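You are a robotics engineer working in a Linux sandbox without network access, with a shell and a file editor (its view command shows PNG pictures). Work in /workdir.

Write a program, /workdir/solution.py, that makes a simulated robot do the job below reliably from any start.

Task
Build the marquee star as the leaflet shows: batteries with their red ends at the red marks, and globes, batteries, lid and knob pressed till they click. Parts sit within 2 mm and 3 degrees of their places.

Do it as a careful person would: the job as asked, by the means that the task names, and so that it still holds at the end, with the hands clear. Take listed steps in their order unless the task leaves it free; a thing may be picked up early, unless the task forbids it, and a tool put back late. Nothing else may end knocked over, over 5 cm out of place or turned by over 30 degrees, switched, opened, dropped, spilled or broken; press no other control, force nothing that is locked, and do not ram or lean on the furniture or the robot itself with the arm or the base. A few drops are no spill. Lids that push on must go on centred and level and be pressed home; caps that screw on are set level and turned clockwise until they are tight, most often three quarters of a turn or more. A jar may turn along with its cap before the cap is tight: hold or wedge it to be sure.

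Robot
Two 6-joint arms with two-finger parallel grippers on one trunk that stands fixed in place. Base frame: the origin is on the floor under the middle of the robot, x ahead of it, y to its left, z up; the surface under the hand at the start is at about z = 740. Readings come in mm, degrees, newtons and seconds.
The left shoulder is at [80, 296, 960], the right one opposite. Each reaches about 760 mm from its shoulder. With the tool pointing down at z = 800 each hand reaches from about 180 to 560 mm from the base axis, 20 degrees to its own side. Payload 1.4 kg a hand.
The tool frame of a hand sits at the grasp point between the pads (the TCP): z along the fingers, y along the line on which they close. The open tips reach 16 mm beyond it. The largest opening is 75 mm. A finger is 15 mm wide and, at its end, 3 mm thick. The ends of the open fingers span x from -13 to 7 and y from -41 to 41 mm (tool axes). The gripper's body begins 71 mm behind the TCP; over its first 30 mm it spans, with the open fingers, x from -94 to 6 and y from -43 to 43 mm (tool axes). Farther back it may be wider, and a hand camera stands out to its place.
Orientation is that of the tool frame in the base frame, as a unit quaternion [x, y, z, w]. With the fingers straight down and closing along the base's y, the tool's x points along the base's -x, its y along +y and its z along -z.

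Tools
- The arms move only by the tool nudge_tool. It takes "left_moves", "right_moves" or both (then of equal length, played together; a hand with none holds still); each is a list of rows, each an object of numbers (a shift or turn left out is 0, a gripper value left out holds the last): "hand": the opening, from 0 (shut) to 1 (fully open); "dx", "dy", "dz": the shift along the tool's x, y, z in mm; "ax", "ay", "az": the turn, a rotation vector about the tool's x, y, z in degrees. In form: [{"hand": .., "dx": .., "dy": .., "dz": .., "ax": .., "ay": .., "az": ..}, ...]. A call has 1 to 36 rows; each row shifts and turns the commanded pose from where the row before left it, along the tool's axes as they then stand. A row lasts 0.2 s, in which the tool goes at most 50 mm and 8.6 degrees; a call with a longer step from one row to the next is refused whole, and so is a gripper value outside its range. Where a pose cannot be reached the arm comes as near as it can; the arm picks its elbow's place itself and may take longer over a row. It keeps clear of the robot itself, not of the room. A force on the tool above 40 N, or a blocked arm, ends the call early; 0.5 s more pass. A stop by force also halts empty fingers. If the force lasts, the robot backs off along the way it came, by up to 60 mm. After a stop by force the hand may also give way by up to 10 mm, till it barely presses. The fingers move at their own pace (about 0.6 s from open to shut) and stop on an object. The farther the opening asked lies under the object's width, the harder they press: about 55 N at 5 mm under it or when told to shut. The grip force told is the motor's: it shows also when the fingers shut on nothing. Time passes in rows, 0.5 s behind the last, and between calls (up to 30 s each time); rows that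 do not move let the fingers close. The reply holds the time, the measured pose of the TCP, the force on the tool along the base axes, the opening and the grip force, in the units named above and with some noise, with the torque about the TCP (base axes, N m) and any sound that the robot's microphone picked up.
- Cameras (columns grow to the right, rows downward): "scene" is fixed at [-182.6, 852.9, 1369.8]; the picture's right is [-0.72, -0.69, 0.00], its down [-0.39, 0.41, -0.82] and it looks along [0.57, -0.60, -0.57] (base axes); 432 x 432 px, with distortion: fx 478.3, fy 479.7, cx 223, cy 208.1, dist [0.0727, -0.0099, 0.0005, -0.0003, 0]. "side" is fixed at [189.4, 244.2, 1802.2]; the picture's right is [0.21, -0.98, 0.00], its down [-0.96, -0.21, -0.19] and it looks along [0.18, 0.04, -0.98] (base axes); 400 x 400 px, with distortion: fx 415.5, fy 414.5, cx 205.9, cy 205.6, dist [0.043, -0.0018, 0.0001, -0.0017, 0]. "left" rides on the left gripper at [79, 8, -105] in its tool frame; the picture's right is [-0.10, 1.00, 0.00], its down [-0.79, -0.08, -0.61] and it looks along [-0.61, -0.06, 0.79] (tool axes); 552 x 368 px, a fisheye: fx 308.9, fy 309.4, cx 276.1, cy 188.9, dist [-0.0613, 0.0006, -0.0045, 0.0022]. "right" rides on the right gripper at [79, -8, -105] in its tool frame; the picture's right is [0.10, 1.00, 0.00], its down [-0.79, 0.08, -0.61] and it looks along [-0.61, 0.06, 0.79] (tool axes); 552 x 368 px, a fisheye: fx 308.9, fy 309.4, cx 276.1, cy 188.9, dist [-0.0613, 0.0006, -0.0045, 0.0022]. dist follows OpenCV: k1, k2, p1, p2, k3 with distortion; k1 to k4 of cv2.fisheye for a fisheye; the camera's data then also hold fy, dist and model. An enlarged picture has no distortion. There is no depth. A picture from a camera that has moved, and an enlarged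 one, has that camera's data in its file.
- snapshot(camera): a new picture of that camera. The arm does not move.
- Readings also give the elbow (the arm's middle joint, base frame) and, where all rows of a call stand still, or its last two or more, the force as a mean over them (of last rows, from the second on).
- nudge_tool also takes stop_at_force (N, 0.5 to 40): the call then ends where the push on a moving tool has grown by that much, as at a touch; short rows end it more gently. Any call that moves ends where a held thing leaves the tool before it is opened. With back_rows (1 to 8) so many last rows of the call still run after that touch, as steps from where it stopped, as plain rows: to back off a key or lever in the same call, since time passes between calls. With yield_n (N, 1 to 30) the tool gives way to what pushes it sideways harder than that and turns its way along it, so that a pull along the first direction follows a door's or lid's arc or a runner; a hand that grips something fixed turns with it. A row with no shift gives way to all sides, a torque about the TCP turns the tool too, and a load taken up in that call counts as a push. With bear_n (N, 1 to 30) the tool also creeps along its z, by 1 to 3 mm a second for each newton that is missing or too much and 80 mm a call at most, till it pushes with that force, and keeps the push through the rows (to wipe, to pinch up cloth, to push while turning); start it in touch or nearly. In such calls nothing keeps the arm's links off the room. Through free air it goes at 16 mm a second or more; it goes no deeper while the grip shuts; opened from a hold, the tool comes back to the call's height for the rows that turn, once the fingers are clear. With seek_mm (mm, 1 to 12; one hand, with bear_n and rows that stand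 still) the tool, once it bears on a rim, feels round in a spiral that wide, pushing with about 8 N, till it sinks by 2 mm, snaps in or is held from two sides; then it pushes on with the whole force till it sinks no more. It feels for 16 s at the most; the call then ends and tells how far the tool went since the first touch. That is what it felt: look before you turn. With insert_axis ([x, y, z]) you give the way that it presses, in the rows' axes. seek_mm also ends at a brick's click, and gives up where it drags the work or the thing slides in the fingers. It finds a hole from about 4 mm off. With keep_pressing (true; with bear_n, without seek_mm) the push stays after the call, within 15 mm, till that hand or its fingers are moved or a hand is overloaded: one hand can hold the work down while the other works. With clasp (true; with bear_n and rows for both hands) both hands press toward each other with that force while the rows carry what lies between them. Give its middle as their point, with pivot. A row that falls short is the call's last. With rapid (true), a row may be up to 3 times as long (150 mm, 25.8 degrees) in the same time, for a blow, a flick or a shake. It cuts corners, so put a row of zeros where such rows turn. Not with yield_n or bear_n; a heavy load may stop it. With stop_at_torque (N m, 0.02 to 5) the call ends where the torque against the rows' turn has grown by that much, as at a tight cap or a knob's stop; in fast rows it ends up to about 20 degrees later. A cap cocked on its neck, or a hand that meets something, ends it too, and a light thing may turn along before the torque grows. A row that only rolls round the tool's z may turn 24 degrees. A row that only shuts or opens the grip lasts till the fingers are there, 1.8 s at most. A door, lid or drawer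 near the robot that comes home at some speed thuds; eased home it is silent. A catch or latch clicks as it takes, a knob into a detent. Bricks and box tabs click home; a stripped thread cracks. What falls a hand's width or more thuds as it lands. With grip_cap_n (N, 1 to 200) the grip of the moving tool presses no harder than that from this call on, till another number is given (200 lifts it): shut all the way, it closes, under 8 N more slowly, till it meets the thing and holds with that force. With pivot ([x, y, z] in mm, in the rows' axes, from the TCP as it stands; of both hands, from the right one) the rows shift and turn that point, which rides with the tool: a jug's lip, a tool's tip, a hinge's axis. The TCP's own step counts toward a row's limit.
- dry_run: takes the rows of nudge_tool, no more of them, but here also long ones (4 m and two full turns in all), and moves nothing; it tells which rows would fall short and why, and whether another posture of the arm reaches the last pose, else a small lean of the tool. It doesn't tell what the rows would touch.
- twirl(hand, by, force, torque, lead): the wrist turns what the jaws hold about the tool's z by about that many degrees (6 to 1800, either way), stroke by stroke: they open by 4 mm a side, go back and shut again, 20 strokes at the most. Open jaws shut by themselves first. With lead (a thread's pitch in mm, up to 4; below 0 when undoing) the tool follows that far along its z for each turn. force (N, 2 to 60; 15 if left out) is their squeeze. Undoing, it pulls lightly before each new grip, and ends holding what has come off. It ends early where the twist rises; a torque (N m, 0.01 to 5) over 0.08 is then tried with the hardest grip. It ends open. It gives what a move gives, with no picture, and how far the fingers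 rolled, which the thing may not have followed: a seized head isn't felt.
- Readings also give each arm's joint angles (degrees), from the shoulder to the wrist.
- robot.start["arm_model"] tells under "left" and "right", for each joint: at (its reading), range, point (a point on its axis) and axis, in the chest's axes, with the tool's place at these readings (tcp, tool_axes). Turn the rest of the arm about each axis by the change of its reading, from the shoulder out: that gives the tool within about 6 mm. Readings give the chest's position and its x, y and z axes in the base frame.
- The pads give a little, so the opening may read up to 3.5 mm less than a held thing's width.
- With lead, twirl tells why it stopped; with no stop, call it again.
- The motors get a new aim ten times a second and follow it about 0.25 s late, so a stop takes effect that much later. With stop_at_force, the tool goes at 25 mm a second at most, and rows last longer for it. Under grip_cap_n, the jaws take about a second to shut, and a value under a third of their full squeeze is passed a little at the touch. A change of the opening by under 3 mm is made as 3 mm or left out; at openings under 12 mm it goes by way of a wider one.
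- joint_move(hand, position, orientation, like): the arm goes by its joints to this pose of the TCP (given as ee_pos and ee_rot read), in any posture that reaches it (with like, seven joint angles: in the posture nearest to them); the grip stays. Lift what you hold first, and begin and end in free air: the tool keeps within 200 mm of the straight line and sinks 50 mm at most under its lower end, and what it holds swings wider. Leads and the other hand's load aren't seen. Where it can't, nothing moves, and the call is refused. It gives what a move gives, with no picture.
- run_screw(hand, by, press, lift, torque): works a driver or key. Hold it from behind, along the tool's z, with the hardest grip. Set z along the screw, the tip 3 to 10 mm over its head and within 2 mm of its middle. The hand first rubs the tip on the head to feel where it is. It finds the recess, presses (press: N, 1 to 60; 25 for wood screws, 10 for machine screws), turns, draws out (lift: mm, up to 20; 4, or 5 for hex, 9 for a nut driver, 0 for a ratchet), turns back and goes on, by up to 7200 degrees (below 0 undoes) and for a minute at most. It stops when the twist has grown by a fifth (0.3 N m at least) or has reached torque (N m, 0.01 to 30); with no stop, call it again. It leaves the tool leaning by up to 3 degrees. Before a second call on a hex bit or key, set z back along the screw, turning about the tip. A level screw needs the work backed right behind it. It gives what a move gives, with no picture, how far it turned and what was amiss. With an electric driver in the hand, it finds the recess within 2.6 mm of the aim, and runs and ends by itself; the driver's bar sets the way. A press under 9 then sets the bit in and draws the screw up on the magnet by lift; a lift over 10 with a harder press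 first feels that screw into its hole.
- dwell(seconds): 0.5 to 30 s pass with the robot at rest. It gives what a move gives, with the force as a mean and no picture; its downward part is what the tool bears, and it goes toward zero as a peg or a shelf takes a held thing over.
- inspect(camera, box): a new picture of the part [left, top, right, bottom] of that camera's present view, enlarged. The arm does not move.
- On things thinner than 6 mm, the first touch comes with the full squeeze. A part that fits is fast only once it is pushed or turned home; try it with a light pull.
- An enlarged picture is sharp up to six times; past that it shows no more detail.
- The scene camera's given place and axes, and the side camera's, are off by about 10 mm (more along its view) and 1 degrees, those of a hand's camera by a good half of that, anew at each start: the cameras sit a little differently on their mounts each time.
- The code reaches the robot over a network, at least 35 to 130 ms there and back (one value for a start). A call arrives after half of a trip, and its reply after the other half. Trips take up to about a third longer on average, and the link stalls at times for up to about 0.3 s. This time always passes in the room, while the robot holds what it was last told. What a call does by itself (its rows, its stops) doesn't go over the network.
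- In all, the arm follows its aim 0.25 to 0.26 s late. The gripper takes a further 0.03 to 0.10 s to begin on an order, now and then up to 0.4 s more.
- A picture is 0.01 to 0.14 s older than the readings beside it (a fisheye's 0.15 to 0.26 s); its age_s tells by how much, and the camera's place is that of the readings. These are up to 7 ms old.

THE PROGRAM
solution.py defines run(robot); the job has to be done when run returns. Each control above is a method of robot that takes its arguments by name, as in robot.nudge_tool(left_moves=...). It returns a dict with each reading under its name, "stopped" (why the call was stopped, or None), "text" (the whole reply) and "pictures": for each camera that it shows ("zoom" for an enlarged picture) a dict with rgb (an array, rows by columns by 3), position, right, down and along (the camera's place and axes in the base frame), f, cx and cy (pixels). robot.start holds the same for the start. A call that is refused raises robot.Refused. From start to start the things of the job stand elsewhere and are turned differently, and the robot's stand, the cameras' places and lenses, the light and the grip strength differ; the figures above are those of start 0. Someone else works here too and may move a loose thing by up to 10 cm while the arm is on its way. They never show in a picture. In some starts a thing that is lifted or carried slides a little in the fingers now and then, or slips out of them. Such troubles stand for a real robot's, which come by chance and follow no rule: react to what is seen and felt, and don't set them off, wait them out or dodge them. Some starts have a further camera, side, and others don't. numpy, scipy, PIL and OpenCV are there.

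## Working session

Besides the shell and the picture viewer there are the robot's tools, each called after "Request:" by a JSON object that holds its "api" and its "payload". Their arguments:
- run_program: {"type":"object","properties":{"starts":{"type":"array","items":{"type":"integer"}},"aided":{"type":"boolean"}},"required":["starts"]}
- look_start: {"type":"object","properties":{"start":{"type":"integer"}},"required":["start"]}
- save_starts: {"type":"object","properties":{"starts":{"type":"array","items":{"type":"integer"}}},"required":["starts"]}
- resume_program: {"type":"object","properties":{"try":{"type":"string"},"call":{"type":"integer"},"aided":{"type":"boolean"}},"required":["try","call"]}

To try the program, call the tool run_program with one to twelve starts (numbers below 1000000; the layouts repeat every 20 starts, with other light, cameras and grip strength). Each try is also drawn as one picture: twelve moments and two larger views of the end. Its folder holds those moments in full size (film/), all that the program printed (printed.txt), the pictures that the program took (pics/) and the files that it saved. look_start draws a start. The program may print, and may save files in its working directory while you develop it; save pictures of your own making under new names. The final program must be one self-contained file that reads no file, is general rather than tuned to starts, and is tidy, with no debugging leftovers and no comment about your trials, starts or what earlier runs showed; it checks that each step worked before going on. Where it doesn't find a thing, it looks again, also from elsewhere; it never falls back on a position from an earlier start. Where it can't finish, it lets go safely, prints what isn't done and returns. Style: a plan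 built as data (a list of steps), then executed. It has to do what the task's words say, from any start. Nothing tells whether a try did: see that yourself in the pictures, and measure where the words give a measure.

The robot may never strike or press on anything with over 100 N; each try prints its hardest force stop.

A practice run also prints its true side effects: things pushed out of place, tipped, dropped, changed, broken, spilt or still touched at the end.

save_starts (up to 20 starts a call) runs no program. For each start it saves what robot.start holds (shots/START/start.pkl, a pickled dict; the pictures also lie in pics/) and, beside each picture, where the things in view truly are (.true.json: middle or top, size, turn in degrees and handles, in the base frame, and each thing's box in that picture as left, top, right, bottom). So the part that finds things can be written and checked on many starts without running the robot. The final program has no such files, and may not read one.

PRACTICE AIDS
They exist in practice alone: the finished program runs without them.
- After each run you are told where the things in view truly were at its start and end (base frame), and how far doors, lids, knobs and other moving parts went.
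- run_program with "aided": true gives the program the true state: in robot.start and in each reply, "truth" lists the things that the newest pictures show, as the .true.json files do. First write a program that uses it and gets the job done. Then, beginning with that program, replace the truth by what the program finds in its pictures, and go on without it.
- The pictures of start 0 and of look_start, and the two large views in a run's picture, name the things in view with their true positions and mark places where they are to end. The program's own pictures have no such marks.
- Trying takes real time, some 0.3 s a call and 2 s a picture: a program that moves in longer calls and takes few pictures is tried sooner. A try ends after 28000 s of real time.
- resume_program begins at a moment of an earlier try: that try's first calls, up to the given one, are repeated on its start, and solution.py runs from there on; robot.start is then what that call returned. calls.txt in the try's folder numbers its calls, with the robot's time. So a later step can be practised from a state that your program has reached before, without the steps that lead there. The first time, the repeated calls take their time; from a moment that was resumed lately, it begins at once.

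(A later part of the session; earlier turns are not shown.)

```bash
cd /workdir && ls && wc -l dev/*.py && cat build.py && cat dev/m1*.py dev/m2*.py
```

```text
build.py
ca.py
cal1.pkl
cal2.pkl
cb.py
cc.py
cd.py
dev
dev_bak1
dev_bak2
dev_bak3
dev_bak4
dev_bak5
dev_bak6
dev_bak7
ed.py
fm.py
ins.py
lg.sh
mont.py
off.py
off_old.py
pb.py
pb2.py
pb3.py
pb4.py
pb5.py
pb6.py
pb7.py
pb8.py
pics
pl9.py
probe_d.pkl
runs
shots
solution.py
start0
survey.py
t.py
tb.py
tc.py
te.py
te2.py
te3.py
tg.py
tj.py
tn.py
tn2.py
tp.py
tplan.py
tq.py
tr.sh
tt.py
v
    86 dev/base.py
    14 dev/e1.py
    24 dev/e2.py
    28 dev/e3.py
    27 dev/e4.py
    42 dev/e5.py
    31 dev/e6.py
    52 dev/harness.py
   102 dev/m1_geom.py
    80 dev/m2_solids.py
   315 dev/m3_vision.py
   140 dev/m4_models.py
    65 dev/m5_kin.py
   255 dev/m6_world.py
   229 dev/m7_arm.py
   335 dev/m8_look.py
   470 dev/m9_build.py
    36 dev/shapes0.py
    24 dev/shapes1.py
    13 dev/x1.py
    28 dev/x2.py
    12 dev/x3.py
    27 dev/x4.py
    28 dev/x5.py
    16 dev/x6.py
    23 dev/x7.py
  2502 total
import sys,glob,base64,pickle
s=''.join(open(f).read() for f in sorted(glob.glob('dev/m[0-9]*.py')))
if len(sys.argv)>1:
    s+=open('dev/harness.py').read()+open(f'dev/{sys.argv[1]}.py').read()
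    raws=[open(f'runs/{f}.pkl','rb').read() for f in sys.argv[2:]]
    s+=f'\n_STATE={[base64.b64encode(raw) for raw in raws]!r}\n'
    for f,raw in zip(sys.argv[2:],raws): print(f,'resume at call',pickle.loads(raw)['calls'])
open('solution.py','w').write(s); compile(s,'solution.py','exec'); print(len(s.splitlines()),'lines')
import builtins,symtable
_t=symtable.symtable(s,'s','exec'); defs=set(dir(builtins))|{x.get_name() for x in _t.get_symbols() if x.is_assigned() or x.is_imported() or x.is_namespace()}
def walk(tb):
    for x in tb.get_symbols():
        if x.is_global() and x.is_referenced() and x.get_name() not in defs: print('UNDEFINED',x.get_name(),tb.get_name())
    for c in tb.get_children(): walk(c)
walk(_t)
import contextlib
import functools
import itertools
import re
from dataclasses import dataclass

import cv2
import numpy as np
from scipy.optimize import least_squares
from scipy.spatial import ConvexHull
from scipy.spatial.transform import Rotation

# ----------------------------------------------------------------------------
# Poses (4 x 4 matrices, mm) and turns (degrees)
# ----------------------------------------------------------------------------

UP = np.array([0.0, 0.0, 1.0])
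DOWN = np.diag([-1.0, 1.0, -1.0])


def turn(vector):
    return cv2.Rodrigues(np.radians(np.array(vector, float)))[0]


def turn_vector(R):
    return np.degrees(Rotation.from_matrix(R).as_rotvec())


def rx(angle):
    return turn([angle, 0, 0])


def ry(angle):
    return turn([0, angle, 0])


def rz(angle):
    return turn([0, 0, angle])


def pose(position=(0, 0, 0), R=np.eye(3)):
    T = np.eye(4)
    T[:3, :3], T[:3, 3] = R, position
    return T


def inv(T):
    return pose(-T[:3, :3].T @ T[:3, 3], T[:3, :3].T)


def apply(T, points):
    return np.asarray(points, float) @ T[:3, :3].T + T[:3, 3]


def shifted(T, shift):
    T = T.copy()
    T[..., :3, 3] += shift
    return T


def twist(x):
    """The pose that shifts by x[:3] and turns by x[3:]."""
    return pose(x[:3], turn(x[3:6]))


def untwist(T):
    return np.r_[T[:3, 3], turn_vector(T[:3, :3])]


def norm(v):
    return float(np.linalg.norm(v))


def unit(v):
    return np.asarray(v, float) / (norm(v) + 1e-12)


def angle_between(a, b):
    return float(np.degrees(np.arccos(np.clip(unit(a) @ unit(b), -1, 1))))


def turn_between(A, B):
    return norm(turn_vector(A[:3, :3].T @ B[:3, :3]))


def swing(a, b):
    """The shortest turn that takes direction a to direction b."""
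    return turn(unit(np.cross(a, b)) * angle_between(a, b))


def heading(v):
    return float(np.degrees(np.arctan2(v[1], v[0])))


def wrap(angle, period=360.0):
    return (angle + period / 2) % period - period / 2


def polar(radius, angle):
    return radius * np.array([np.cos(np.radians(angle)), np.sin(np.radians(angle))])


# ----------------------------------------------------------------------------
# Convex solids, of which all things are modelled
# ----------------------------------------------------------------------------

PAINTS = {
    'black': (14, 13, 12), 'board': (150, 138, 121), 'table': (160, 141, 105), 'felt': (66, 62, 57),
    'wood': (165, 122, 65), 'gold': (140, 92, 18), 'teal': (28, 112, 88), 'pink': (170, 72, 84),
    'red': (150, 20, 14), 'white': (196, 181, 162), 'lamp': (180, 160, 105), 'steel': (70, 65, 55),
    'mint': (62, 125, 95), 'hand': (15, 14, 13), 'paper': (212, 198, 180),
}
SHADES = {'white': (-0.55, -0.55, -0.55), 'pink': (-1.5, -1.3, -1.35)}      # how tones change in the hand's shade


class Solid:
    """The convex hull of some points. Only a traced solid's outline is sought in pictures."""

    def __init__(self, points, paint, traced=True):
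        self.points, self.paint, self.traced = np.array(points, float), paint, traced
        self.planes = np.unique(ConvexHull(self.points).equations.round(6), axis=0)
        self.middle = (self.points.min(0) + self.points.max(0)) / 2
        self.radius = np.linalg.norm(self.points - self.middle, axis=1).max()

    def moved(self, place):
        return Solid(apply(place, self.points), self.paint, self.traced)

    def corners(self, eye):
        return self.points

    def depths(self, eyes, rays):
        """How far along each unit ray the solid begins; inf where it is missed."""
        slope = rays @ self.planes[:, :3].T
        t = -(eyes @ self.planes[:, :3].T + self.planes[:, 3]) / np.where(np.abs(slope) < 1e-9, 1e-9, slope)
        enter = np.where(slope <= -1e-9, t, -np.inf).max(-1)
        leave = np.where(slope > -1e-9, t, np.inf).min(-1)
        return np.where((enter < leave) & (enter > 0), enter, np.inf)


class Ball:
    def __init__(self, radius, paint, middle=np.zeros(3)):
        self.middle, self.radius, self.paint, self.traced = middle, radius, paint, True
        self.points = middle + radius * np.array([unit(p) for p in itertools.product((-1, 0, 1), repeat=3) if any(p)])

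    def moved(self, place):
        return Ball(self.radius, self.paint, apply(place, self.middle))

    def corners(self, eye):
        share = self.radius / norm(eye - self.middle)
        rim = np.c_[polar(self.radius * np.sqrt(max(1 - share ** 2, 0)), np.arange(0, 360, 3.0)).T,
                    np.full(120, self.radius * share)]
        return self.middle + rim @ swing(UP, eye - self.middle + 1e-6).T

    def depths(self, eyes, rays):
        to = self.middle - eyes
        along = (rays * to).sum(-1)
        square = along ** 2 - (to * to).sum(-1) + self.radius ** 2
        return np.where((square > 0) & (along > 0), along - np.sqrt(np.abs(square)), np.inf)


def prism(outline, bottom, top, paint, traced=True):
    return Solid([(x, y, z) for x, y in outline for z in (bottom, top)], paint, traced)


def block(xs, ys, zs, paint, traced=True):
    return Solid(list(itertools.product(xs, ys, zs)), paint, traced)


def lathe(profile, paint, place=np.eye(4), traced=True):
    """A round solid about z from (radius, height) pairs."""
    rings = [(*polar(r, a), z) for r, z in profile for a in np.arange(0, 360, 9.0)]
    return Solid(apply(place, rings), paint, traced)


def star(tip, notch, bottom, top, paint):
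    return [prism([(0, 0), polar(notch, a - 36), polar(tip, a), polar(notch, a + 36)], bottom, top, paint)
            for a in STAR_POINTS]


STAR_POINTS = (90, 162, 18, 234, 306)
```

```bash
cd /workdir && cat dev/m3*.py dev/m4*.py
```

```text
# ----------------------------------------------------------------------------
# Pictures: the outlines of the models are fitted to the edges in them
# ----------------------------------------------------------------------------

class View:
    """A picture with its lens. Points are given in the camera's frame (right, down, along)."""

    def __init__(self, picture):
        self.image = np.asarray(picture['rgb'], np.float32)
        self.size = np.array(self.image.shape[1::-1])
        self.focal = np.array([picture['f'], picture.get('fy', picture['f'])])
        self.centre = np.array([picture['cx'], picture['cy']])
        self.fisheye = picture.get('model') == 'fisheye'
        self.bend = picture.get('dist', np.zeros(4))

    def stretch(self, angle):
        return angle * (1 + sum(k * angle ** (2 * i + 2) for i, k in enumerate(self.bend[:4])))

    def project(self, points):
        points = np.asarray(points, float)
        if self.fisheye:
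            off = np.hypot(points[..., :1], points[..., 1:2]) + 1e-9
            flat = points[..., :2] / off * self.stretch(np.minimum(np.arctan2(off, points[..., 2:]), 1.3))
        else:
            flat = points[..., :2] / np.maximum(points[..., 2:], 1e-3)
        return flat * self.focal + self.centre

    def rays(self, pixels):
        flat = (np.asarray(pixels, float) - self.centre) / self.focal
        off = np.hypot(flat[..., :1], flat[..., 1:]) + 1e-9
        table = np.linspace(0, 1.3, 300)
        angle = np.interp(off, self.stretch(table), table) if self.fisheye else np.arctan(off)
        return np.concatenate([flat / off * np.sin(angle), np.cos(angle)], -1)

    def holds(self, pixels, margin=0.0):
        inside = ((pixels >= margin) & (pixels <= self.size - 1 - margin)).all(-1)
        return inside & (np.linalg.norm((pixels - self.centre) / self.focal, axis=-1) < 0.93 if self.fisheye else True)

    def colours(self, pixels):
        grid = pixels.astype(np.float32)
        return cv2.remap(self.image, grid[..., 0], grid[..., 1], cv2.INTER_LINEAR, borderMode=cv2.BORDER_REPLICATE)


def cast(bodies, rays):
    """For each ray, the number of the first solid met among all bodies' solids, or -1."""
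    nearest, first, number = np.full(len(rays), np.inf), np.full(len(rays), -1), 0
    for solids, place in bodies:
        eye, local = inv(place)[:3, 3], rays @ place[:3, :3]
        to = np.array([solid.middle for solid in solids]) - eye
        reached = (to @ local.T) ** 2 >= ((to * to).sum(1) - [solid.radius ** 2 for solid in solids])[:, None]
        for i in np.flatnonzero(reached.any(1)):
            near = np.flatnonzero(reached[i])
            depth = solids[i].depths(eye, local[near])
            closer = depth < nearest[near]
            nearest[near[closer]], first[near[closer]] = depth[closer], number + i
        number += len(solids)
    return first


def cover(view, bodies):
    """The pixels that some bodies hide, with a margin."""
    columns, rows = view.size // 4
    pixels = np.mgrid[:rows, :columns].reshape(2, -1).T[:, ::-1] * 4 + 1.5
    hit = cast(bodies, view.rays(pixels)).reshape(rows, columns) >= 0
    return cv2.resize(cv2.dilate(hit.astype(np.uint8), np.ones((5, 5))), view.size) > 0


def trace(view, solid, place, spacing):
    """Points along a solid's outline (its own frame), their pixels and the outward normals there."""
    corners = solid.corners(inv(place)[:3, 3])
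    seen = apply(place, corners)
    if seen[:, 2].min() < 3:
        return np.zeros((0, 3)), np.zeros((0, 2)), np.zeros((0, 2))
    flat = seen[:, :2] / seen[:, 2:] * view.focal[0]
    ring = cv2.convexHull(flat.astype(np.float32), returnPoints=False)[:, 0]
    after = np.roll(ring, -1)
    lengths = np.linalg.norm(flat[after] - flat[ring], axis=1) + 1e-9
    ends = np.cumsum(lengths)
    count = int(np.clip(ends[-1] / spacing, 8, 600))
    at = (np.arange(count) + 0.5) * ends[-1] / count
    side = np.searchsorted(ends, at)
    a, b = ring[side], after[side]
    share = 1 - (ends[side] - at) / lengths[side]
    share = share * seen[a, 2] / (share * seen[a, 2] + (1 - share) * seen[b, 2])
    points = corners[a] + share[:, None] * (corners[b] - corners[a])
    pixels = view.project(apply(place, points))
    tangent = view.project(apply(place, points + 1e-3 * (corners[b] - corners[a]))) - pixels
    normals = np.c_[tangent[:, 1], -tangent[:, 0]] / (np.linalg.norm(tangent, axis=1)[:, None] + 1e-15)
    keep = view.holds(pixels, 3)
    return points[keep], pixels[keep], normals[keep]


def tone(colours):
    return np.log(np.asarray(colours, np.float32) + 12)


def hue(tones):
    return tones - tones.mean(-1, keepdims=True)


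def likeness(steps, expected):
    """How well steps of tone (last axis: the colours) match the expected one, from 0 to 1.

    The more two paints differ in hue, the less it counts which of them is lit more brightly.
    """
    light = expected.mean(-1, keepdims=True)
    tint = np.linalg.norm(hue(expected), axis=-1, keepdims=True)
    dimming = 1 - np.clip(np.abs(light) / (2.5 * tint + 1e-6), 0.2, 1)
    steps, expected = steps - dimming * steps.mean(-1, keepdims=True), expected - dimming * light
    size = np.linalg.norm(expected, axis=-1) + 1e-6
    agree = np.maximum((steps * expected).sum(-1), 0) / size
    strength = agree / size * (agree / (np.linalg.norm(steps, axis=-1) + 1e-6)) ** 3
    return strength / (strength + 0.35)


class Outline:
    """The visible edges of a model, each with the step of tone that is expected across it."""

    def __init__(self, view, solids, place, others=(), backdrop='table', spacing=4.0):
        traced = [(i, *trace(view, s, place, spacing)) for i, s in enumerate(solids) if s.traced]
        owner = np.concatenate([np.full(len(t[1]), t[0]) for t in traced])
        points, pixels, normals = (np.concatenate([t[k] for t in traced]) for k in (1, 2, 3))
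        bodies = [(solids, place), *others]
        paints = np.array([s.paint for body, _ in bodies for s in body] + [backdrop])
        probes = pixels + np.array([-2.2, -0.3, 0.3, 2.2])[:, None, None] * normals
        deep, inner, outer, far = cast(bodies, view.rays(probes.reshape(-1, 2))).reshape(4, -1)
        tones = tone([PAINTS[p] for p in paints])
        steps = tones[inner] - tones[outer]
        keep = ((inner == owner) & (paints[deep] == paints[inner]) & (paints[far] == paints[outer])
                & (np.linalg.norm(steps, axis=1) > 0.12))
        self.view, self.tones, self.steps = view, tones[owner[keep]], steps[keep]
        self.shaded = self.steps + np.array([SHADES.get(p, (0, 0, 0)) for p in paints])[inner[keep]]
        self.points, self.pixels, self.normals = points[keep], pixels[keep], normals[keep]

    def __len__(self):
        return len(self.points)

    def hue_miss(self):
        """How far the hue just inside the edges is from that of the paints."""
        off = tone(self.view.colours((self.pixels - 3 * self.normals)[None])[0]) - self.tones
        return norm(np.median(hue(off), axis=0))

    def profiles(self, reach):
        """Colours across each edge, and how well each offset looks like the expected step."""
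        offsets = np.arange(-reach - 4, reach + 5.0)
        across = self.pixels[:, None] + offsets[:, None] * self.normals[:, None]
        along = (self.normals[:, ::-1] * [1, -1])[:, None]
        colours = sum(self.view.colours(across + k * along) for k in (-1.5, 0, 1.5)) / 3
        t = tone(colours)
        steps = (t[:, 1:-7] + t[:, 2:-6] + t[:, 3:-5] - t[:, 5:-3] - t[:, 6:-2] - t[:, 7:-1]) / 3
        score = np.maximum(likeness(steps, self.steps[:, None]), likeness(steps, self.shaded[:, None]))
        unrest = np.linalg.norm(t[:, 8:] - t[:, 6:-2], axis=-1) / (np.linalg.norm(steps, axis=-1) + 0.05)
        return colours, score / (1 + unrest ** 2) * self.view.holds(across[:, 4:-4], 1)

    def find(self, reach):
        """The offset of the best edge along each normal, to a fraction of a pixel, and its quality."""
        colours, score = self.profiles(reach)
        offsets, rows = np.arange(-reach, reach + 1.0), np.arange(len(self))
        peaks = (score >= np.roll(score, 1, 1)) & (score >= np.roll(score, -1, 1))
        best = np.argmax(score * peaks * np.exp(-0.5 * (offsets / (0.8 * reach)) ** 2), axis=1)
        near = colours[rows[:, None], best[:, None] + np.arange(1, 8)]
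        rise = np.einsum('nlc,nc->nl', np.diff(near, axis=1), near[:, -2] - near[:, 1])
        rise = np.maximum(rise - 0.15 * rise.max(1, keepdims=True), 1e-9)
        return offsets[best] + rise @ np.arange(-2.5, 3) / rise.sum(1), score[rows, best]

    def best_shift(self, reach):
        """The shift of the whole outline, within reach pixels, that meets the most edges."""
        pace = max(1, reach // 24)
        score = self.profiles(int(1.5 * reach) + 1)[1]
        score = cv2.dilate(score.astype(np.float32), np.ones((1, 2 * max(pace, reach // 12) + 1)))
        grid = np.arange(-reach, reach + 1, pace)
        shifts = np.stack(np.meshgrid(grid, grid), -1).reshape(-1, 2)
        columns = np.rint(self.normals @ shifts.T).astype(int) + score.shape[1] // 2
        total = np.take_along_axis(score, columns, 1).mean(0) * (1 - 0.1 * (shifts ** 2).sum(1) / reach ** 2)
        return shifts[np.argmax(total)]


class Fit:
    """A model's pose, found in a picture from a guess that may be off by reach (mm).

    spread says how far it may shift (mm) and turn (degrees) along the given axes. share is the part of the
    expected edges that the picture bears out, length how much edge there was to see (mm). Blur may swell
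    or shrink the whole outline a little, which is the seventh unknown.
    """

    def __init__(self, view, camera, solids, guess, spread, others=(), reach=4.0, axes=np.eye(3)):
        self.place, self.share, self.length, self.support, self.hue_miss = guess, 0.0, 0.0, -np.inf, np.inf
        self.necks = None
        back = inv(camera)
        others = [(body, back @ place) for body, place in others]
        outline = Outline(view, solids, back @ guess, others)
        if len(outline) < 10:
            return
        self.frame = pose(apply(guess, outline.points.mean(0)), axes)
        before, after = back @ self.frame, inv(self.frame) @ guess
        middle = before[:3, 3]
        across = view.project(middle + swing(UP, middle).T[:2]) - view.project(middle)
        scale = np.sqrt(abs(np.linalg.det(across)))
        prior, x = np.diag(1 / np.r_[spread, 0.2 + 0.06 * scale] ** 2), np.zeros(7)
        reach = int(np.clip(reach * scale, 3, 160))
        if reach > 8:
            aim = view.rays(view.project(middle) + outline.best_shift(reach)) * norm(middle)
            x[:3] = before[:3, :3].T @ (aim - middle)
            reach = max(6, reach // 2)
        for reach in (reach, max(4, reach // 2), max(4, reach // 4), 3):
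            outline = Outline(view, solids, before @ twist(x) @ after, others)
            if len(outline) < 10:
                return
            offsets, quality = outline.find(reach)
            targets = outline.pixels + offsets[:, None] * outline.normals
            worth = np.clip((quality - 0.15) / 0.4, 0, 1) * min(1.0, 60 / len(outline))

            def misses(x):
                pixels = view.project(apply(before @ twist(x) @ after, outline.points))
                return ((pixels - targets) * outline.normals).sum(1) + x[6]

            slopes = np.array([(misses(x + e) - misses(x - e)) / 0.02 for e in 0.01 * np.eye(7)]).T
            for width in reach * np.array([0.6, 0.4, 0.3, 0.25]):
                miss = misses(x)
                weight = worth / (1 + (miss / width) ** 2) ** 2 / (0.3 + 0.08 * reach) ** 2
                stiffness = slopes.T @ (weight[:, None] * slopes) + prior
                x = x - np.linalg.solve(stiffness, slopes.T @ (weight * miss) + prior @ x)
        self.place, self.outline, self.targets = self.frame @ twist(x) @ after, outline, targets
        self.good = (np.abs(misses(x)) < max(1.3, 0.25 * scale)) & (quality > 0.2)
        self.share, self.length = float(self.good.mean()), 4.0 * len(outline) / scale
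        self.support = (2 * self.share - 1) * self.length
        self.covariance, self.shot = np.linalg.inv(stiffness), (view, camera)
        self.hue_miss, self.swell = outline.hue_miss(), -x[6] / scale


def sharp_edges(view, blur):
    """For 16 directions, the steps of tone that are crisp. The soft edge of a shadow doesn't count."""
    fine, coarse = ([cv2.Sobel(cv2.GaussianBlur(tone(view.image), (0, 0), width), -1, *order, scale=blur / 3)
                     for order in ((1, 0), (0, 1))] for width in (blur, 3.5 * blur))
    dx, dy = (a - b for a, b in zip(fine, coarse))
    crisp = np.linalg.norm(np.hypot(*fine), axis=-1) > np.linalg.norm(np.hypot(*coarse), axis=-1)
    size, maps = np.linalg.norm(np.hypot(dx, dy), axis=-1) + 1e-4, []
    for cos, sin in polar(1, np.arange(16) * 180 / 16).T.tolist():
        step = np.linalg.norm(dx * cos + dy * sin, axis=-1)
        maps.append(cv2.dilate(step * (step / size) ** 10 * crisp, disc(round(1.5 * blur))))
    return np.array(maps)


def neck_evidence(view, centre, paint, axes, hidden):
    """For each way that the axis of a globe may point, how much of its neck's outline the picture shows (mm).

    The neck must have the globe's hue, and if it points toward the camera it must show its dark bore.
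    """
    def at(points):
        columns, rows = np.moveaxis(np.clip(view.project(points) + 0.5, 0, view.size - 1).astype(int), -1, 0)
        return rows, columns

    sight, scale = unit(centre), norm(view.project(centre + swing(UP, centre)[:, 0]) - view.project(centre))
    across, facing = np.cross(axes, sight), axes @ sight
    across /= np.linalg.norm(across, axis=1)[:, None] + 1e-9
    frames = np.stack([-axes, across, np.cross(axes, across) * -np.sign(facing)[:, None]], 1)
    side = np.array([(depth, NECK, 0) for depth in np.arange(8, NECK_END, 1.5)])
    end = [(NECK_END, *polar(NECK, a)) for a in range(0, 181, 10)]
    points = centre + np.r_[side, end, side[::-1] * [1, -1, 1]] @ frames
    along, middles = np.diff(view.project(points), axis=1), (points[:, 1:] + points[:, :-1]) / 2
    beyond = np.linalg.norm(np.cross(middles, sight), axis=-1) / (middles @ sight) * norm(centre) > BALL + 0.7
    turns = np.rint(np.arctan2(along[..., 0], -along[..., 1]) / np.pi * 16).astype(int) % 16
    step, tones = sharp_edges(view, max(1.0, 0.2 * scale))[(turns, *at(middles))], tone(view.image)
    inside = at(0.87 * middles + 0.13 * (centre - 10 * axes[:, None]))
    alien = np.clip(5 * np.linalg.norm(hue(tones[inside] - tone(PAINTS[paint])), axis=-1) - 1.5, 0, 1)
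    grain = max(np.median(step[beyond]), 0.01)
    worth = (step / (step + 4 * grain) - 0.36 - 0.7 * alien) * beyond * ~hidden[at(middles)]
    face = at(centre + np.array([(NECK_END, *polar(r, a)) for r in (4, 7.4) for a in range(0, 360, 45)]) @ frames)
    light = tones[face].mean(-1)
    darker = (np.clip(light[:, 8:] - light[:, :8], -0.5, 0.5) - 0.2) * ~(hidden[face][:, 8:] | hidden[face][:, :8])
    return (worth * np.linalg.norm(along, axis=-1)).sum(1) / scale + 30 * darker.mean(1) * np.clip(4 * facing - 0.5, 0, 1)


def scan(view, camera, solids, period, floor, backdrop, hidden, count):
    """Likely poses of a model that lies level anywhere in the picture, by laying its plan over a plan view."""
    size = max(norm(s.middle[:2]) + s.radius for s in solids)
    cell = float(np.clip(size / 30, 1.3, 4.0))
    above = View({'rgb': np.zeros((1000, 1000, 3)), 'f': 1e4, 'cx': 500, 'cy': 500})
    plan = Outline(above, solids, pose([0, 0, 5e3], rx(180)), backdrop=backdrop, spacing=max(4, size / 4))
    low = plan.points[:, 2] < plan.points[:, 2].min() + 25
    points, normals, steps = plan.points[low], plan.normals[low] * [1, -1], plan.steps[low]
    height = floor + points[:, 2].mean()

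    corner = np.maximum(camera[:2, 3] - 520, WORKTOP[0])
    shape = ((np.minimum(camera[:2, 3] + 520, WORKTOP[1]) - corner) / cell).astype(int)
    ground = np.concatenate([corner + cell * np.moveaxis(np.indices(shape), 0, -1), np.full((*shape, 1), height)], -1)
    pixels = view.project(apply(inv(camera), ground))
    clear = view.holds(pixels, 2)
    clear[clear] = ~hidden[tuple(pixels[clear].astype(int).T[::-1])]
    if not clear.any():
        return []
    window = tuple(slice(i.min(), i.max() + 1) for i in np.nonzero(clear))
    ground, pixels, clear = ground[window], pixels[window], cv2.erode(clear[window].astype(np.uint8), np.ones((5, 5)))
    tones = cv2.GaussianBlur(tone(view.colours(pixels)), (0, 0), 1.2)
    slopes = [cv2.Sobel(tones, -1, *order, scale=0.45) for order in ((0, 1), (1, 0))]
    pad = int(size / cell) + 2
    expected, sort = np.unique(steps.round(3), axis=0, return_inverse=True)

    @functools.cache
    def field(kind, eighth):
        dx, dy = polar(1, 22.5 * eighth).astype(np.float32)
        return np.pad(likeness(-dx * slopes[0] - dy * slopes[1], expected[kind]) * clear, pad)

    yaws = np.linspace(0, period, int(np.ceil(period / max(4, 170 * cell / size))), endpoint=False) if period else [0]
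    scores = np.zeros((len(yaws), *clear.shape), np.float32)
    for score, yaw in zip(scores, yaws):
        R = rz(yaw)[:2, :2]
        for (i, j), normal, kind in zip(np.rint(points[:, :2] @ R.T / cell).astype(int) + pad, normals @ R.T, sort):
            score += field(kind, round(heading(normal) / 22.5) % 16)[i:i + len(clear), j:j + clear.shape[1]]
    best = scores.max(0) / len(points)
    peaks = np.argwhere((best >= cv2.dilate(best, np.ones((9, 9)))) & (best > 0.12))
    peaks = sorted(peaks, key=lambda p: -best[tuple(p)])[:count]
    return [(best[i, j], pose([*ground[i, j, :2], floor], rz(yaws[scores[:, i, j].argmax()]))) for i, j in peaks]


# ----------------------------------------------------------------------------
# The things of the job and the hand (mm)
# ----------------------------------------------------------------------------

TABLE = 740.0
WORKTOP = np.array([[-60.0, -700.0], [850.0, 850.0]])
PLINTH = (161.0, 860.0)     # the front and the top of the robot's own stand
FELT = 6.0
SOCKETS = [polar(54, a) for a in STAR_POINTS]
SLOTS = [(-14, y) for y in (-109, -127, -145)]
SHAFT = (45.9, -126.8)
BALL, NECK, NECK_END = 12.3, 8.9, 17.6
CRADLES = [(-60, y) for y in (-99, -55, -11)]


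def backboard():
    """x across the star, y toward its top point; the battery box lies below the star, its red marks toward +x."""
    solids = star(108.3, 57.4, 4.7, 5, 'board') + star(99.7, 52.9, 5, 11.4, 'board')
    solids += [prism([(-56, -70), (64, -70), (64, -155), (62.5, -158.4), (59, -159.8), (-51, -159.8), (-54.5, -158.4),
                      (-56, -155)], 4.7, 5, 'board'),
               block((-50, 50), (-71, -40), (4.7, 5), 'board')]
    for at in SOCKETS:
        solids += [lathe([(5.8, 11.4), (5.8, 19.8), (4.7, 21.8)], 'black', pose([*at, 0])),
                   lathe([(2.26, 21), (2.26, 24.2)], 'lamp', pose([*at, 0]))]
    xs, ys = np.array([-48.9, 20.9]), np.array([-155.2, -98.5])
    solids.append(block(xs, ys, (5, 7.6), 'black'))
    for end, inward in enumerate((1, -1)):
        solids += [block((xs[end], xs[end] + 8.9 * inward), ys, (5, 16), 'black'),
                   block(xs, (ys[end], ys[end] + 2.9 * inward), (5, 16), 'black'),
                   block(xs, (-127 + 8 * inward, -127 + 10 * inward), (5, 14), 'black', False)]
    for _, y in SLOTS:
        solids += [block((-6.1, 6.2), (y - 5.2, y + 5.2), (7, 7.7), 'red'),
                   block((-19, -11), (y - 5, y + 5), (12.5, 12.8), 'black', False)]
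        solids += [block((x - dx, x + dx), (y - dy, y + dy), (7, 7.75), 'white')
                   for x, dx, dy in ((0, 3.1, 0.6), (0, 0.6, 3.1), (-30.4, 3, 0.6))]
    return solids + [lathe([(7.9, 5), (7.9, 11.2)], 'black', pose([*SHAFT, 0])),
                     lathe([(3, 11), (3, 18), (2, 20)], 'black', pose([*SHAFT, 0]), False)]


def tray():
    """The inner walls lie in shade, so the dark felt seems to reach up to the top of the frame."""
    solids = [block((-124, 124), (-134, 134), (0, FELT), 'felt', False)]
    for k in (-1, 1):
        solids += [block((124 * k, 130 * k), (-140, 140), (11.9, 12), 'table'),
                   block((-130, 130), (134 * k, 140 * k), (11.9, 12), 'table'),
                   block((124 * k, 125 * k), (-134, 134), (FELT, 11.9), 'felt', False),
                   block((-124, 124), (134 * k, 135 * k), (FELT, 11.9), 'felt', False)]
    return solids


def holders():
    """The pegs for the globes and the cradles for the batteries, in their tray's frame."""
    pegs = [lathe([(4.5, FELT), (4.5, 11)], 'felt', pose([x, y, 0]))
            for x, y in ((-70, 95), (0, 95), (70, 95), (-35, 40), (35, 40))]
    return pegs + [block((x + dx - 3, x + dx + 3), (y + 7.5 * k, y + 11.5 * k), (FELT, 18), 'wood')
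                   for x, y in CRADLES for dx in (-14, 14) for k in (-1, 1)]


def stand():
    """The block on which the liner lies, in the middle of its tray."""
    return [block((-18, 18), (-18, 18), (FELT, 26), 'wood')]


def liner():
    holes = [lathe([(7.6, 2), (7.6, 2.55)], 'black', pose([*at, 0]), False) for at in SOCKETS]
    return star(99.4, 52.6, 0, 2.5, 'gold') + holes + [lathe([(12, 2.5), (12, 17), (10.8, 18.5)], 'pink')]


def rim():
    return [prism([polar(107.8, a), polar(57.3, a + k), polar(53.8, a + k), polar(101.3, a)], 0, 26, 'teal')
            for a in STAR_POINTS for k in (-36, 36)]


def globe(paint):
    return [Ball(BALL, paint), lathe([(NECK, -6), (NECK, -NECK_END)], paint)]


def battery():
    along = pose(R=ry(90))
    return [lathe([(7.1, -25), (7.1, 9.8)], 'white', along), lathe([(7.1, 9.8), (7.1, 23.5)], 'red', along),
            lathe([(2.6, 23.5), (2.6, 25)], 'steel', along, False)]


def lid():
    return [block((-35, 35), (-28.5, 28.5), (0, 8.3), 'black'), block((-13, 13), (-3, 3), (8, 18), 'black')]


def knob():
    return [lathe([(9, 0), (9, 14.7), (7.7, 16)], 'pink')]


def leaflet():
    return [Solid([(x, y, z) for x in (-210, 210) for y, z in ((0, 0), (3, 0), (134, 265), (137, 265))], 'paper')]


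def shirt():
    return [block((-92, 92), (-112, 112), (0, 42), 'mint')]


# The hand in the tool's frame, as sections: z, the ends in x and the ends in y (a finger's from its pad).
OPEN = 75.0
FINGER = [(16.1, -7.1, 6.5, -0.15, 2.3), (-5, -25.5, 6.5, 0.3, 6.2), (-30, -53, 6.5, 0, 16), (-44, -94, 6.5, 0, 25),
          (-65, -94, 6.5, 0, 25)]
PALM = [(-52, -94, 8, -45, 45), (-100, -94, 8, -45, 45)]
WRIST = [(-100, -88, 0, -44, 44), (-270, -88, 0, -44, 44)]
CAMERA = [(-103, 80, 86, -20, 20), (-119, 60, 100, -20, 20), (-140, 0, 88, -20, 20)]


def tapered(sections, side=1, traced=False):
    rings = [[(x, side * y, z) for x in (x0, x1) for y in (y0, y1)] for z, x0, x1, y0, y1 in sections]
    return [Solid(a + b, 'hand', traced and a is rings[0]) for a, b in zip(rings, rings[1:])]


def lattice(sections, spacing, side=1):
    """Points on the skin of a tapered body."""
    points = []
    for a, b in itertools.pairwise(np.array(sections, float)):
        for z, x0, x1, y0, y1 in np.linspace(a, b, int(np.abs(b - a).max() / spacing) + 2):
            xs, ys = (np.linspace(u, v, int((v - u) / (2 * spacing)) + 2) for u, v in ((x0, x1), (y0, y1)))
            points += [(x, side * y, z) for x in xs for y in ys if x in (x0, x1) or y in (y0, y1)]
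    return np.unique(points, axis=0)


FINGERS = {side: tapered(FINGER, side, True) for side in (-1, 1)}
FINGER_POINTS = {side: np.r_[lattice(FINGER[:2], 4, side), lattice(FINGER[1:4], 10, side)] for side in (-1, 1)}
BODY = tapered(PALM)
BODY_POINTS = np.r_[lattice(PALM, 25), lattice(WRIST, 45), lattice(CAMERA, 20)]
KNUCKLE = np.array([(100, y, -30) for y in (-30, 0, 30)])      # a motor that stands out from the wrist, in its frame
SIGHT_LINE = np.linspace([79, 0, -105], [12, 0, 20], 16)
PLINTH_BODY = [block((-160, PLINTH[0] + 4), (-450, 450), (TABLE, PLINTH[1]), 'black', False)], np.eye(4)


def hand_bodies(tool, width):
    return [(FINGERS[side], tool @ pose([0, side * width / 2, 0])) for side in (-1, 1)] + [(BODY, tool)]


def hand_points(width):
    return np.concatenate([FINGER_POINTS[side] + [0, side * width / 2, 0] for side in (-1, 1)] + [BODY_POINTS])
```

```bash
cd /workdir && cat dev/m5*.py dev/m6*.py
```

```text
# ----------------------------------------------------------------------------
# Kinematics, for one set of joint angles or for many at once
# ----------------------------------------------------------------------------

SIDES = {'left': -1, 'right': 1}
SHOULDERS = {name: np.array([60.0, -300.0 * side, 960.0]) for name, side in SIDES.items()}
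JOINT_LIMITS = np.array([[-120, -30, 24, -86, 15, -114], [120, 115, 165, 86, 165, 114]], float)
SHOULDER_OFFSET, UPPER_ARM, WRIST_LINK = 20.0, 264.0, 74.0
FOREARM, FOREARM_BEND = np.hypot(245, 60), np.arctan2(60, 245)
WRIST_TO_TOOL = np.array([44.0, 0.0, 166.3])


def wrist_at(name, joints):
    """The pose of the link that carries the last two joints, with x pointing outward."""
    q = np.radians(joints).T
    yaw, forearm, pitch = SIDES[name] * q[0], q[1] + q[2] - FOREARM_BEND, q[1] + q[2] + q[3] - np.pi
    out = SHOULDER_OFFSET + UPPER_ARM * np.sin(q[1]) + FOREARM * np.sin(forearm) - WRIST_LINK * np.sin(pitch)
    up = UPPER_ARM * np.cos(q[1]) + FOREARM * np.cos(forearm) - WRIST_LINK * np.cos(pitch)
    T = np.zeros((*np.shape(yaw), 4, 4))
    T[..., :3, :3] = Rotation.from_euler('ZY', np.stack([yaw, pitch], -1)).as_matrix()
    T[..., :3, 3] = SHOULDERS[name] + np.stack([out * np.cos(yaw), out * np.sin(yaw), up], -1)
    T[..., 3, 3] = 1
    return T


def tool_at(name, joints):
    T, bend = wrist_at(name, joints), SIDES[name] * ([90, 0] - joints[..., 4:])
    T[..., :3, :3] = T[..., :3, :3] @ Rotation.from_euler('XZ', bend, degrees=True).as_matrix() @ DOWN
    return shifted(T, T[..., :3, :3] @ WRIST_TO_TOOL)


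def joints_for(name, T):
    """Beyond its reach the arm comes out stretched, which lies outside the joint limits."""
    side, R = SIDES[name], T[..., :3, :3]
    x, y, z = (T[..., :3, 3] - R @ WRIST_TO_TOOL - SHOULDERS[name]).T
    yaw = np.arctan2(y, x)
    M = Rotation.from_rotvec(np.multiply.outer(-yaw, UP)).as_matrix() @ R @ DOWN
    pitch, roll = np.arctan2(M[..., 0, 2], M[..., 2, 2]), -np.arcsin(np.clip(M[..., 1, 2], -1, 1))
    spin = np.arctan2(M[..., 1, 0], M[..., 1, 1])
    out, up = np.hypot(x, y) - SHOULDER_OFFSET + WRIST_LINK * np.sin(pitch), z + WRIST_LINK * np.cos(pitch)
    elbow = np.arccos(np.clip((out ** 2 + up ** 2 - UPPER_ARM ** 2 - FOREARM ** 2) / (2 * UPPER_ARM * FOREARM), -1, 1))
    second = np.arctan2(out, up) - np.arctan2(FOREARM * np.sin(elbow), UPPER_ARM + FOREARM * np.cos(elbow))
    third = elbow + FOREARM_BEND
    return np.degrees(np.stack([side * yaw, second, third, pitch + np.pi - second - third,
                                np.pi / 2 - side * roll, -side * spin], -1))


def jacobian(name, joints, point=(0, 0, 0)):
    """The shift (mm) of a point that rides with the tool for a degree of each joint."""
    nudged = joints[..., None, :] + 0.01 * np.eye(7, 6)
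    points = (tool_at(name, nudged.reshape(-1, 6)) @ [*point, 1])[:, :3].reshape(*nudged.shape[:-1], 3)
    return (points[..., :6, :] - points[..., 6:, :]).swapaxes(-1, -2) / 0.01


def sag(joints):
    """What the links droop beyond the motors' readings under their own weight (degrees)."""
    q = np.radians(joints)
    return np.multiply.outer(np.sin(q[..., 1]), [0, 0.57, 0, 0, 0, 0]) + np.multiply.outer(
        np.sin(q[..., 1:4].sum(-1)), [0, 0, 0.3, 0.8, 0, 0])


def raised(T, height):
    return shifted(T, height * UP)


# ----------------------------------------------------------------------------
# What is known of the things, and how the hand can get at them
# ----------------------------------------------------------------------------

HOVER = 40.0
SLACK = 9.0         # how much wider than a part the fingers open
TIP = np.array([0, 0, 16.0])


def grasps(width, spots, depths, leans=range(-36, 37, 6), skews=(0,), cost=0.0):
    """Tool poses in a part's frame: each spot (a pose) lies between the pads, a depth beyond the TCP.

    Each comes with the part's width there and what it costs beyond a plain grasp.
    """
    return [(width, spot @ pose(R=ry(lean) @ DOWN @ rz(skew)) @ pose([0, 0, -depth]),
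             cost + abs(skew) / 12 + (abs(lean) > 120))
            for spot in spots for depth in depths for lean in leans for skew in skews]


def spun(at, angles):
    return np.array([pose(at, rz(angle)) for angle in angles])


def wall_spots():
    notch = polar(55.5, 54)
    walls = [unit(polar(104.5, 54 + k) - notch) for k in (-36, 36)]
    return [spot for wall in walls for along in (20, 28)
            for spot in spun([*(notch + along * wall), 20], heading(wall) + np.array([0, 180]))]


class Kind:
    """period is the turn about z after which it looks the same, 0 for round things; rest the height of its origin
    over what it lies on; entry the height over its seat at which it begins to go in."""

    def __init__(self, name, solids, period=360, rest=0.0, entry=0.0, holds=()):
        self.name, self.solids, self.period, self.rest, self.entry = name, solids, period, rest, entry
        self.widths, self.grasps, self.costs = (np.array([hold[k] for hold in holds]) for k in range(3))
        self.twins = spun((0, 0, 0), np.arange(0, 360, period or 10))
        self.points = np.concatenate([solid.points for solid in solids])
        self.radius = np.linalg.norm(self.points[:, :2], axis=1).max()
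        self.small = self.radius < 60
        top = spun((0, 0, self.points[:, 2].max()), (90, 270))
        self.pushes = np.array([tool for _, tool, _ in grasps(0, top, [TIP[2]])])


BOARD = Kind('backboard', backboard())
TRAY = Kind('tray', tray(), 180)
HOLDERS = Kind('holders', holders())
STAND = Kind('stand', stand())
LEAFLET = Kind('leaflet', leaflet())
SHIRT = Kind('shirt', shirt(), 180)
FAR_HALF = Kind('far half', [Solid([(x, y, z) for x, z in ((470, 0), (850, 0), (600, 270), (850, 270))
                                    for y in (-300, 650)], 'white')])
LINER = Kind('liner', liner(), 72, entry=13, holds=grasps(24, spun((0, 0, 12), range(0, 72, 12)), [11]))
RIM = Kind('rim', rim(), 72, entry=9.5, holds=grasps(3.6, wall_spots(), [10]))
GLOBES = PINK_GLOBE, WHITE_GLOBE = [
    Kind(f'{paint} globe', globe(paint), 0, 12.3, 8, grasps(24.6, [np.eye(4)], [9, 12], range(-180, 180, 5))
         + grasps(24.6, [np.eye(4)], [12], [-130, -110, -90, -70, -50, 50, 70, 90, 110, 130], (-30, -15, 15, 30))
         + grasps(29.9, [pose([0, 0, -2.65], rx(angle)) for angle in (90, -90)], [12], [0], cost=1))
    for paint in ('pink', 'white')]
BATTERY = Kind('battery', battery(), 360, 7.1, 8.5,
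               grasps(50, spun((0, 0, 0), (90, 270)), [12]) + grasps(50, spun((0, 0, 0), (90, 270)), [14], cost=1)
               + grasps(14.2, spun((0, 0, 0), (0, 180)), [12.5], cost=6))
LID = Kind('lid', lid(), 180, entry=6,
           holds=grasps(6, spun((0, 0, 15), [0]), [12, 14]) + grasps(26, spun((0, 0, 15), [90]), [12, 14]))
KNOB = Kind('knob', knob(), 0, entry=9, holds=grasps(18, spun((0, 0, 10), [0]), [10, 13]))
SUPPORTS = (BOARD, TRAY)
FIXTURES = (*SUPPORTS, LEAFLET)


class Thing:
    """seat is its pose on the backboard once it is built in, origin the tool's pose when it was last picked up;
    necks tells for a globe what the pictures show for each direction of its axis, pushed how often it was pushed in vain."""

    def __init__(self, kind, place):
        self.kind, self.place, self.seat, self.origin, self.necks = kind, place, None, None, None
        self.pushed = 0

    @property
    def position(self):
        return self.place[:3, 3]

    @property
    def body(self):
        return self.kind.solids, self.place


def cells(points):
    """Indices into the height map, which has a cell for each square millimetre."""
    index = np.clip(np.rint(points[..., :2] - WORKTOP[0]), 0, WORKTOP[1] - WORKTOP[0] - 1).astype(np.int32)
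    return index[..., 0], index[..., 1]


@functools.lru_cache(64)
def relief(kind, place_bytes):
    """The heights of a thing's solids, each with the window of the height map that it covers."""
    place, patches = np.frombuffer(place_bytes).reshape(4, 4), []
    for solid in kind.solids:
        window = tuple(slice(max(i.min() - 1, 0), i.max() + 1) for i in cells(apply(place, solid.points)))
        x, y = np.mgrid[window]
        eyes = apply(inv(place), np.stack([x + WORKTOP[0, 0], y + WORKTOP[0, 1], np.full(x.shape, 2e3)], -1))
        patches.append((window, 2e3 - solid.depths(eyes, -place[2, :3])))
    return patches


def disc(radius):
    return (np.hypot(*np.mgrid[-radius:radius + 1, -radius:radius + 1]) <= radius + 0.3).astype(np.uint8)


class Ground:
    """The height of whatever stands on the table."""

    def __init__(self, things):
        self.heights = {0: np.full((WORKTOP[1] - WORKTOP[0]).astype(int), TABLE, np.float32)}
        for thing in things:
            for window, heights in relief(thing.kind, thing.place.tobytes()):
                self.heights[0][window] = np.maximum(self.heights[0][window], heights)

    def under(self, points, margin=0):
        if margin not in self.heights:
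            self.heights[margin] = cv2.dilate(self.heights[0], disc(margin))
        return self.heights[margin][cells(points)]

    def gaps(self, tools, points, margins):
        """For each margin and tool pose, how high the tool's points pass over what lies within that margin."""
        placed = carried(tools, points)
        return [(placed[..., 2] - self.under(placed, margin)).min(1) for margin in margins]

    def wrist_gap(self, arm, joints):
        return self.gaps(wrist_at(arm.name, joints), KNUCKLE, (8,))[0]


def carried(frames, points):
    return points @ frames[:, :3, :3].transpose(0, 2, 1) + frames[:, None, :3, 3]


def body_gap(tools, points):
    """How far the tool's points stay from the robot's own stand and shoulders."""
    x, y, z = np.moveaxis(carried(tools, points), -1, 0)
    return np.minimum(np.maximum(x - PLINTH[0], z - PLINTH[1]), np.hypot(x - 60, np.abs(y) - 300) - 44).min(1)


def strain(arm, tools, width, ground, spare=0.0, pressing=False):
    """How awkward each tool pose is; inf where the arm can't take it or the hand would hit something.

    A plan keeps something to spare for the corrections that come with a closer look; with less than nothing
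    to spare the fingertips may touch down. To press, the arm must be able to aim well beyond the pose.
    """
    flat, points, least, spare = tools.reshape(-1, 4, 4), hand_points(width), 2 * spare - 0.5, max(spare, 0)
    costs, tilt = np.full(len(flat), np.inf), np.degrees(np.arccos(np.clip(-flat[:, 2, 2], -1, 1)))
    left = np.flatnonzero((tilt < 56 - 5 * spare) & (np.abs(flat[:, 2, 1]) < 0.3 - 0.1 * spare))
    if len(left):
        joints = arm.joints_for(flat[left])
        room = np.minimum(arm.room(joints), arm.room(arm.joints_for(raised(flat[left], HOVER + 12))))
        left, joints, room = (a[room.min(1) > 5 * spare - 2] for a in (left, joints, room))
    if len(left):
        tight, loose = ground.gaps(flat[left], points, (1, 5))
        wide, = ground.gaps(flat[left], points[points[:, 2] < -25], (8,))
        read = tool_at(arm.name, joints - arm.bias)
        own = np.min([body_gap(read, points), body_gap(flat[left], points) + 4,
                      body_gap(raised(read, HOVER - 5), hand_points(OPEN))], 0)
        blind = np.clip(14 - body_gap(flat[left], SIGHT_LINE), 0, 20)
        steep = flat[left, 2, :3] @ unit(SIGHT_LINE[0] - SIGHT_LINE[-1])
        cost = ((tilt[left] / 35) ** 2 + 8 * np.abs(flat[left, 2, 1]) + 2 * (np.maximum(1 - room / 20, 0) ** 2).sum(1)
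                + (np.maximum(70 - joints[:, 2], 0) / 13) ** 2 + 9 * np.maximum(0.55 - steep, 0) ** 2
                + 0.25 * np.clip(4 - loose, 0, 10) + 0.15 * np.clip(8 - wide, 0, 15) + 0.15 * np.maximum(15 - own, 0)
                + 0.15 * blind)
        if pressing:
            aims = joints + arm.give(joints, -18 * UP)
            cost += 0.5 * np.clip(-body_gap(tool_at(arm.name, aims - arm.bias), points), 0, 24)
            cost += np.clip(-arm.room(aims).min(1), 0, 6)
        clear = (tight > least) & (own > 3 * spare - 3) & (ground.wrist_gap(arm, joints) > 5 + 10 * spare)
        costs[left] = np.where(clear, cost, np.inf)
        for tool in arm.failures:
            costs[left] += 3 * (np.abs((flat[left] - tool)[:, :3] / [0.2, 0.2, 0.2, 15]).max((1, 2)) < 1)
    return costs.reshape(tools.shape[:-2])


def free_spots(things, kind, ground):
    """Level places with room for a part, on a tray or on the table between the trays and the backboard."""
    supports = [apply(t.place, t.kind.points)[:, :2] for t in things if t.kind in SUPPORTS]
    sides = ConvexHull(np.concatenate(supports)).equations
    grid = np.mgrid[150:650:6, -350:350:6].reshape(2, -1).T
    grid = grid[(grid @ sides[:, :2].T + sides[:, 2]).max(1) < -kind.radius]
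    floor, room = ground.under(grid), np.zeros(len(grid))
    for level in (TABLE, TABLE + FELT):
        flat = (np.abs(ground.heights[0] - level) < 1).astype(np.uint8)
        room = np.maximum(room, cv2.distanceTransform(flat, cv2.DIST_L2, 5)[cells(grid)])
    spots = []
    for i in np.argsort(-room):
        if room[i] > np.linalg.norm(kind.points, axis=1).max() + 3 and all(norm(grid[i] - spot[:2]) > 45 for spot in spots):
            spots.append(np.array([*grid[i], floor[i]]))
    return spots


def resting_places(kind, spots):
    if kind in GLOBES:
        attitudes = [pose([0, 0, 17.6])] + [pose([0, 0, kind.rest], rz(yaw) @ ry(90)) for yaw in range(0, 360, 45)]
    else:
        attitudes = spun((0, 0, kind.rest), np.arange(0, kind.period or 1, 30))
    return [pose(spot) @ attitude for spot in spots for attitude in attitudes]


@dataclass
class Leg:
    """One carry: the arm takes the part at one tool pose and lets it go at another, for good if it is the last."""
    arm: object
    width: float
    grasp: np.ndarray
    take: np.ndarray
    put: np.ndarray
    last: bool
    cost: float
    spare: float


def first_leg(arms, things, part, seat, spare):
    """The first leg of the easiest way to bring a part to its seat, by way of places where it is set down."""
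    kind, ground = part.kind, Ground([t for t in things if t is not part])

    def holds(place, pressing=False):
        tools = place @ kind.twins[:, None] @ kind.grasps
        costs = np.tile(kind.costs / 2, (len(arms), len(kind.twins), 1))
        for (a, arm), width in itertools.product(enumerate(arms), set(kind.widths)):
            alike = kind.widths == width
            costs[a][:, alike] += strain(arm, tools[:, alike], width + SLACK, ground, spare, pressing)
        return costs.min(1), tools[costs.argmin(1), np.arange(len(kind.grasps))]

    def set_downs(place, costs, tools):
        """A globe that is let go leaning a little rocks upright by itself."""
        if kind not in GLOBES or place[2, 2] < 0.9:
            return costs, tools
        depths, ways = np.linalg.norm(kind.grasps[:, :3, 3], axis=1), kind.grasps[:, 2, :3]
        lean = np.degrees(np.arccos(np.clip(ways @ ways.T, -1, 1)))
        extra = np.where((lean < 21) & (np.abs(depths - depths[:, None]) < 0.1), (lean / 14) ** 2, np.inf)
        total = costs[:, None] + extra
        return total.min(2), np.take_along_axis(tools, total.argmin(2)[..., None, None], 1)

    (start, takes), (end, puts) = holds(part.place), holds(seat, kind.small)
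    total, last = start + 1.5 * end, True
    if total.min() > 3.5 and np.isfinite(start).any() and kind.small:
        places = resting_places(kind, free_spots(things, kind, ground))
        again = [holds(place) for place in places]
        down = [set_downs(place, *hold) for place, hold in zip(places, again)]
        taking, putting = (np.array([costs.ravel() for costs, _ in table]) for table in (again, down))
        remaining = 3 + (taking + 1.5 * end.ravel()).min(1) if places else []
        onward = [3 + (costs + putting + remaining[:, None]).min() for costs in taking]
        for place, (costs, tools), rest in zip(places, down, np.minimum(remaining, onward)):
            by_way = start + costs + rest + 0.003 * norm(place[:3, 3] - part.position)
            if by_way.min() < total.min():
                total, puts, last = by_way, tools, False
    a, g = np.unravel_index(total.argmin(), total.shape)
    return Leg(arms[a], kind.widths[g], kind.grasps[g], takes[a, g], puts[a, g], last, total[a, g], spare)
```

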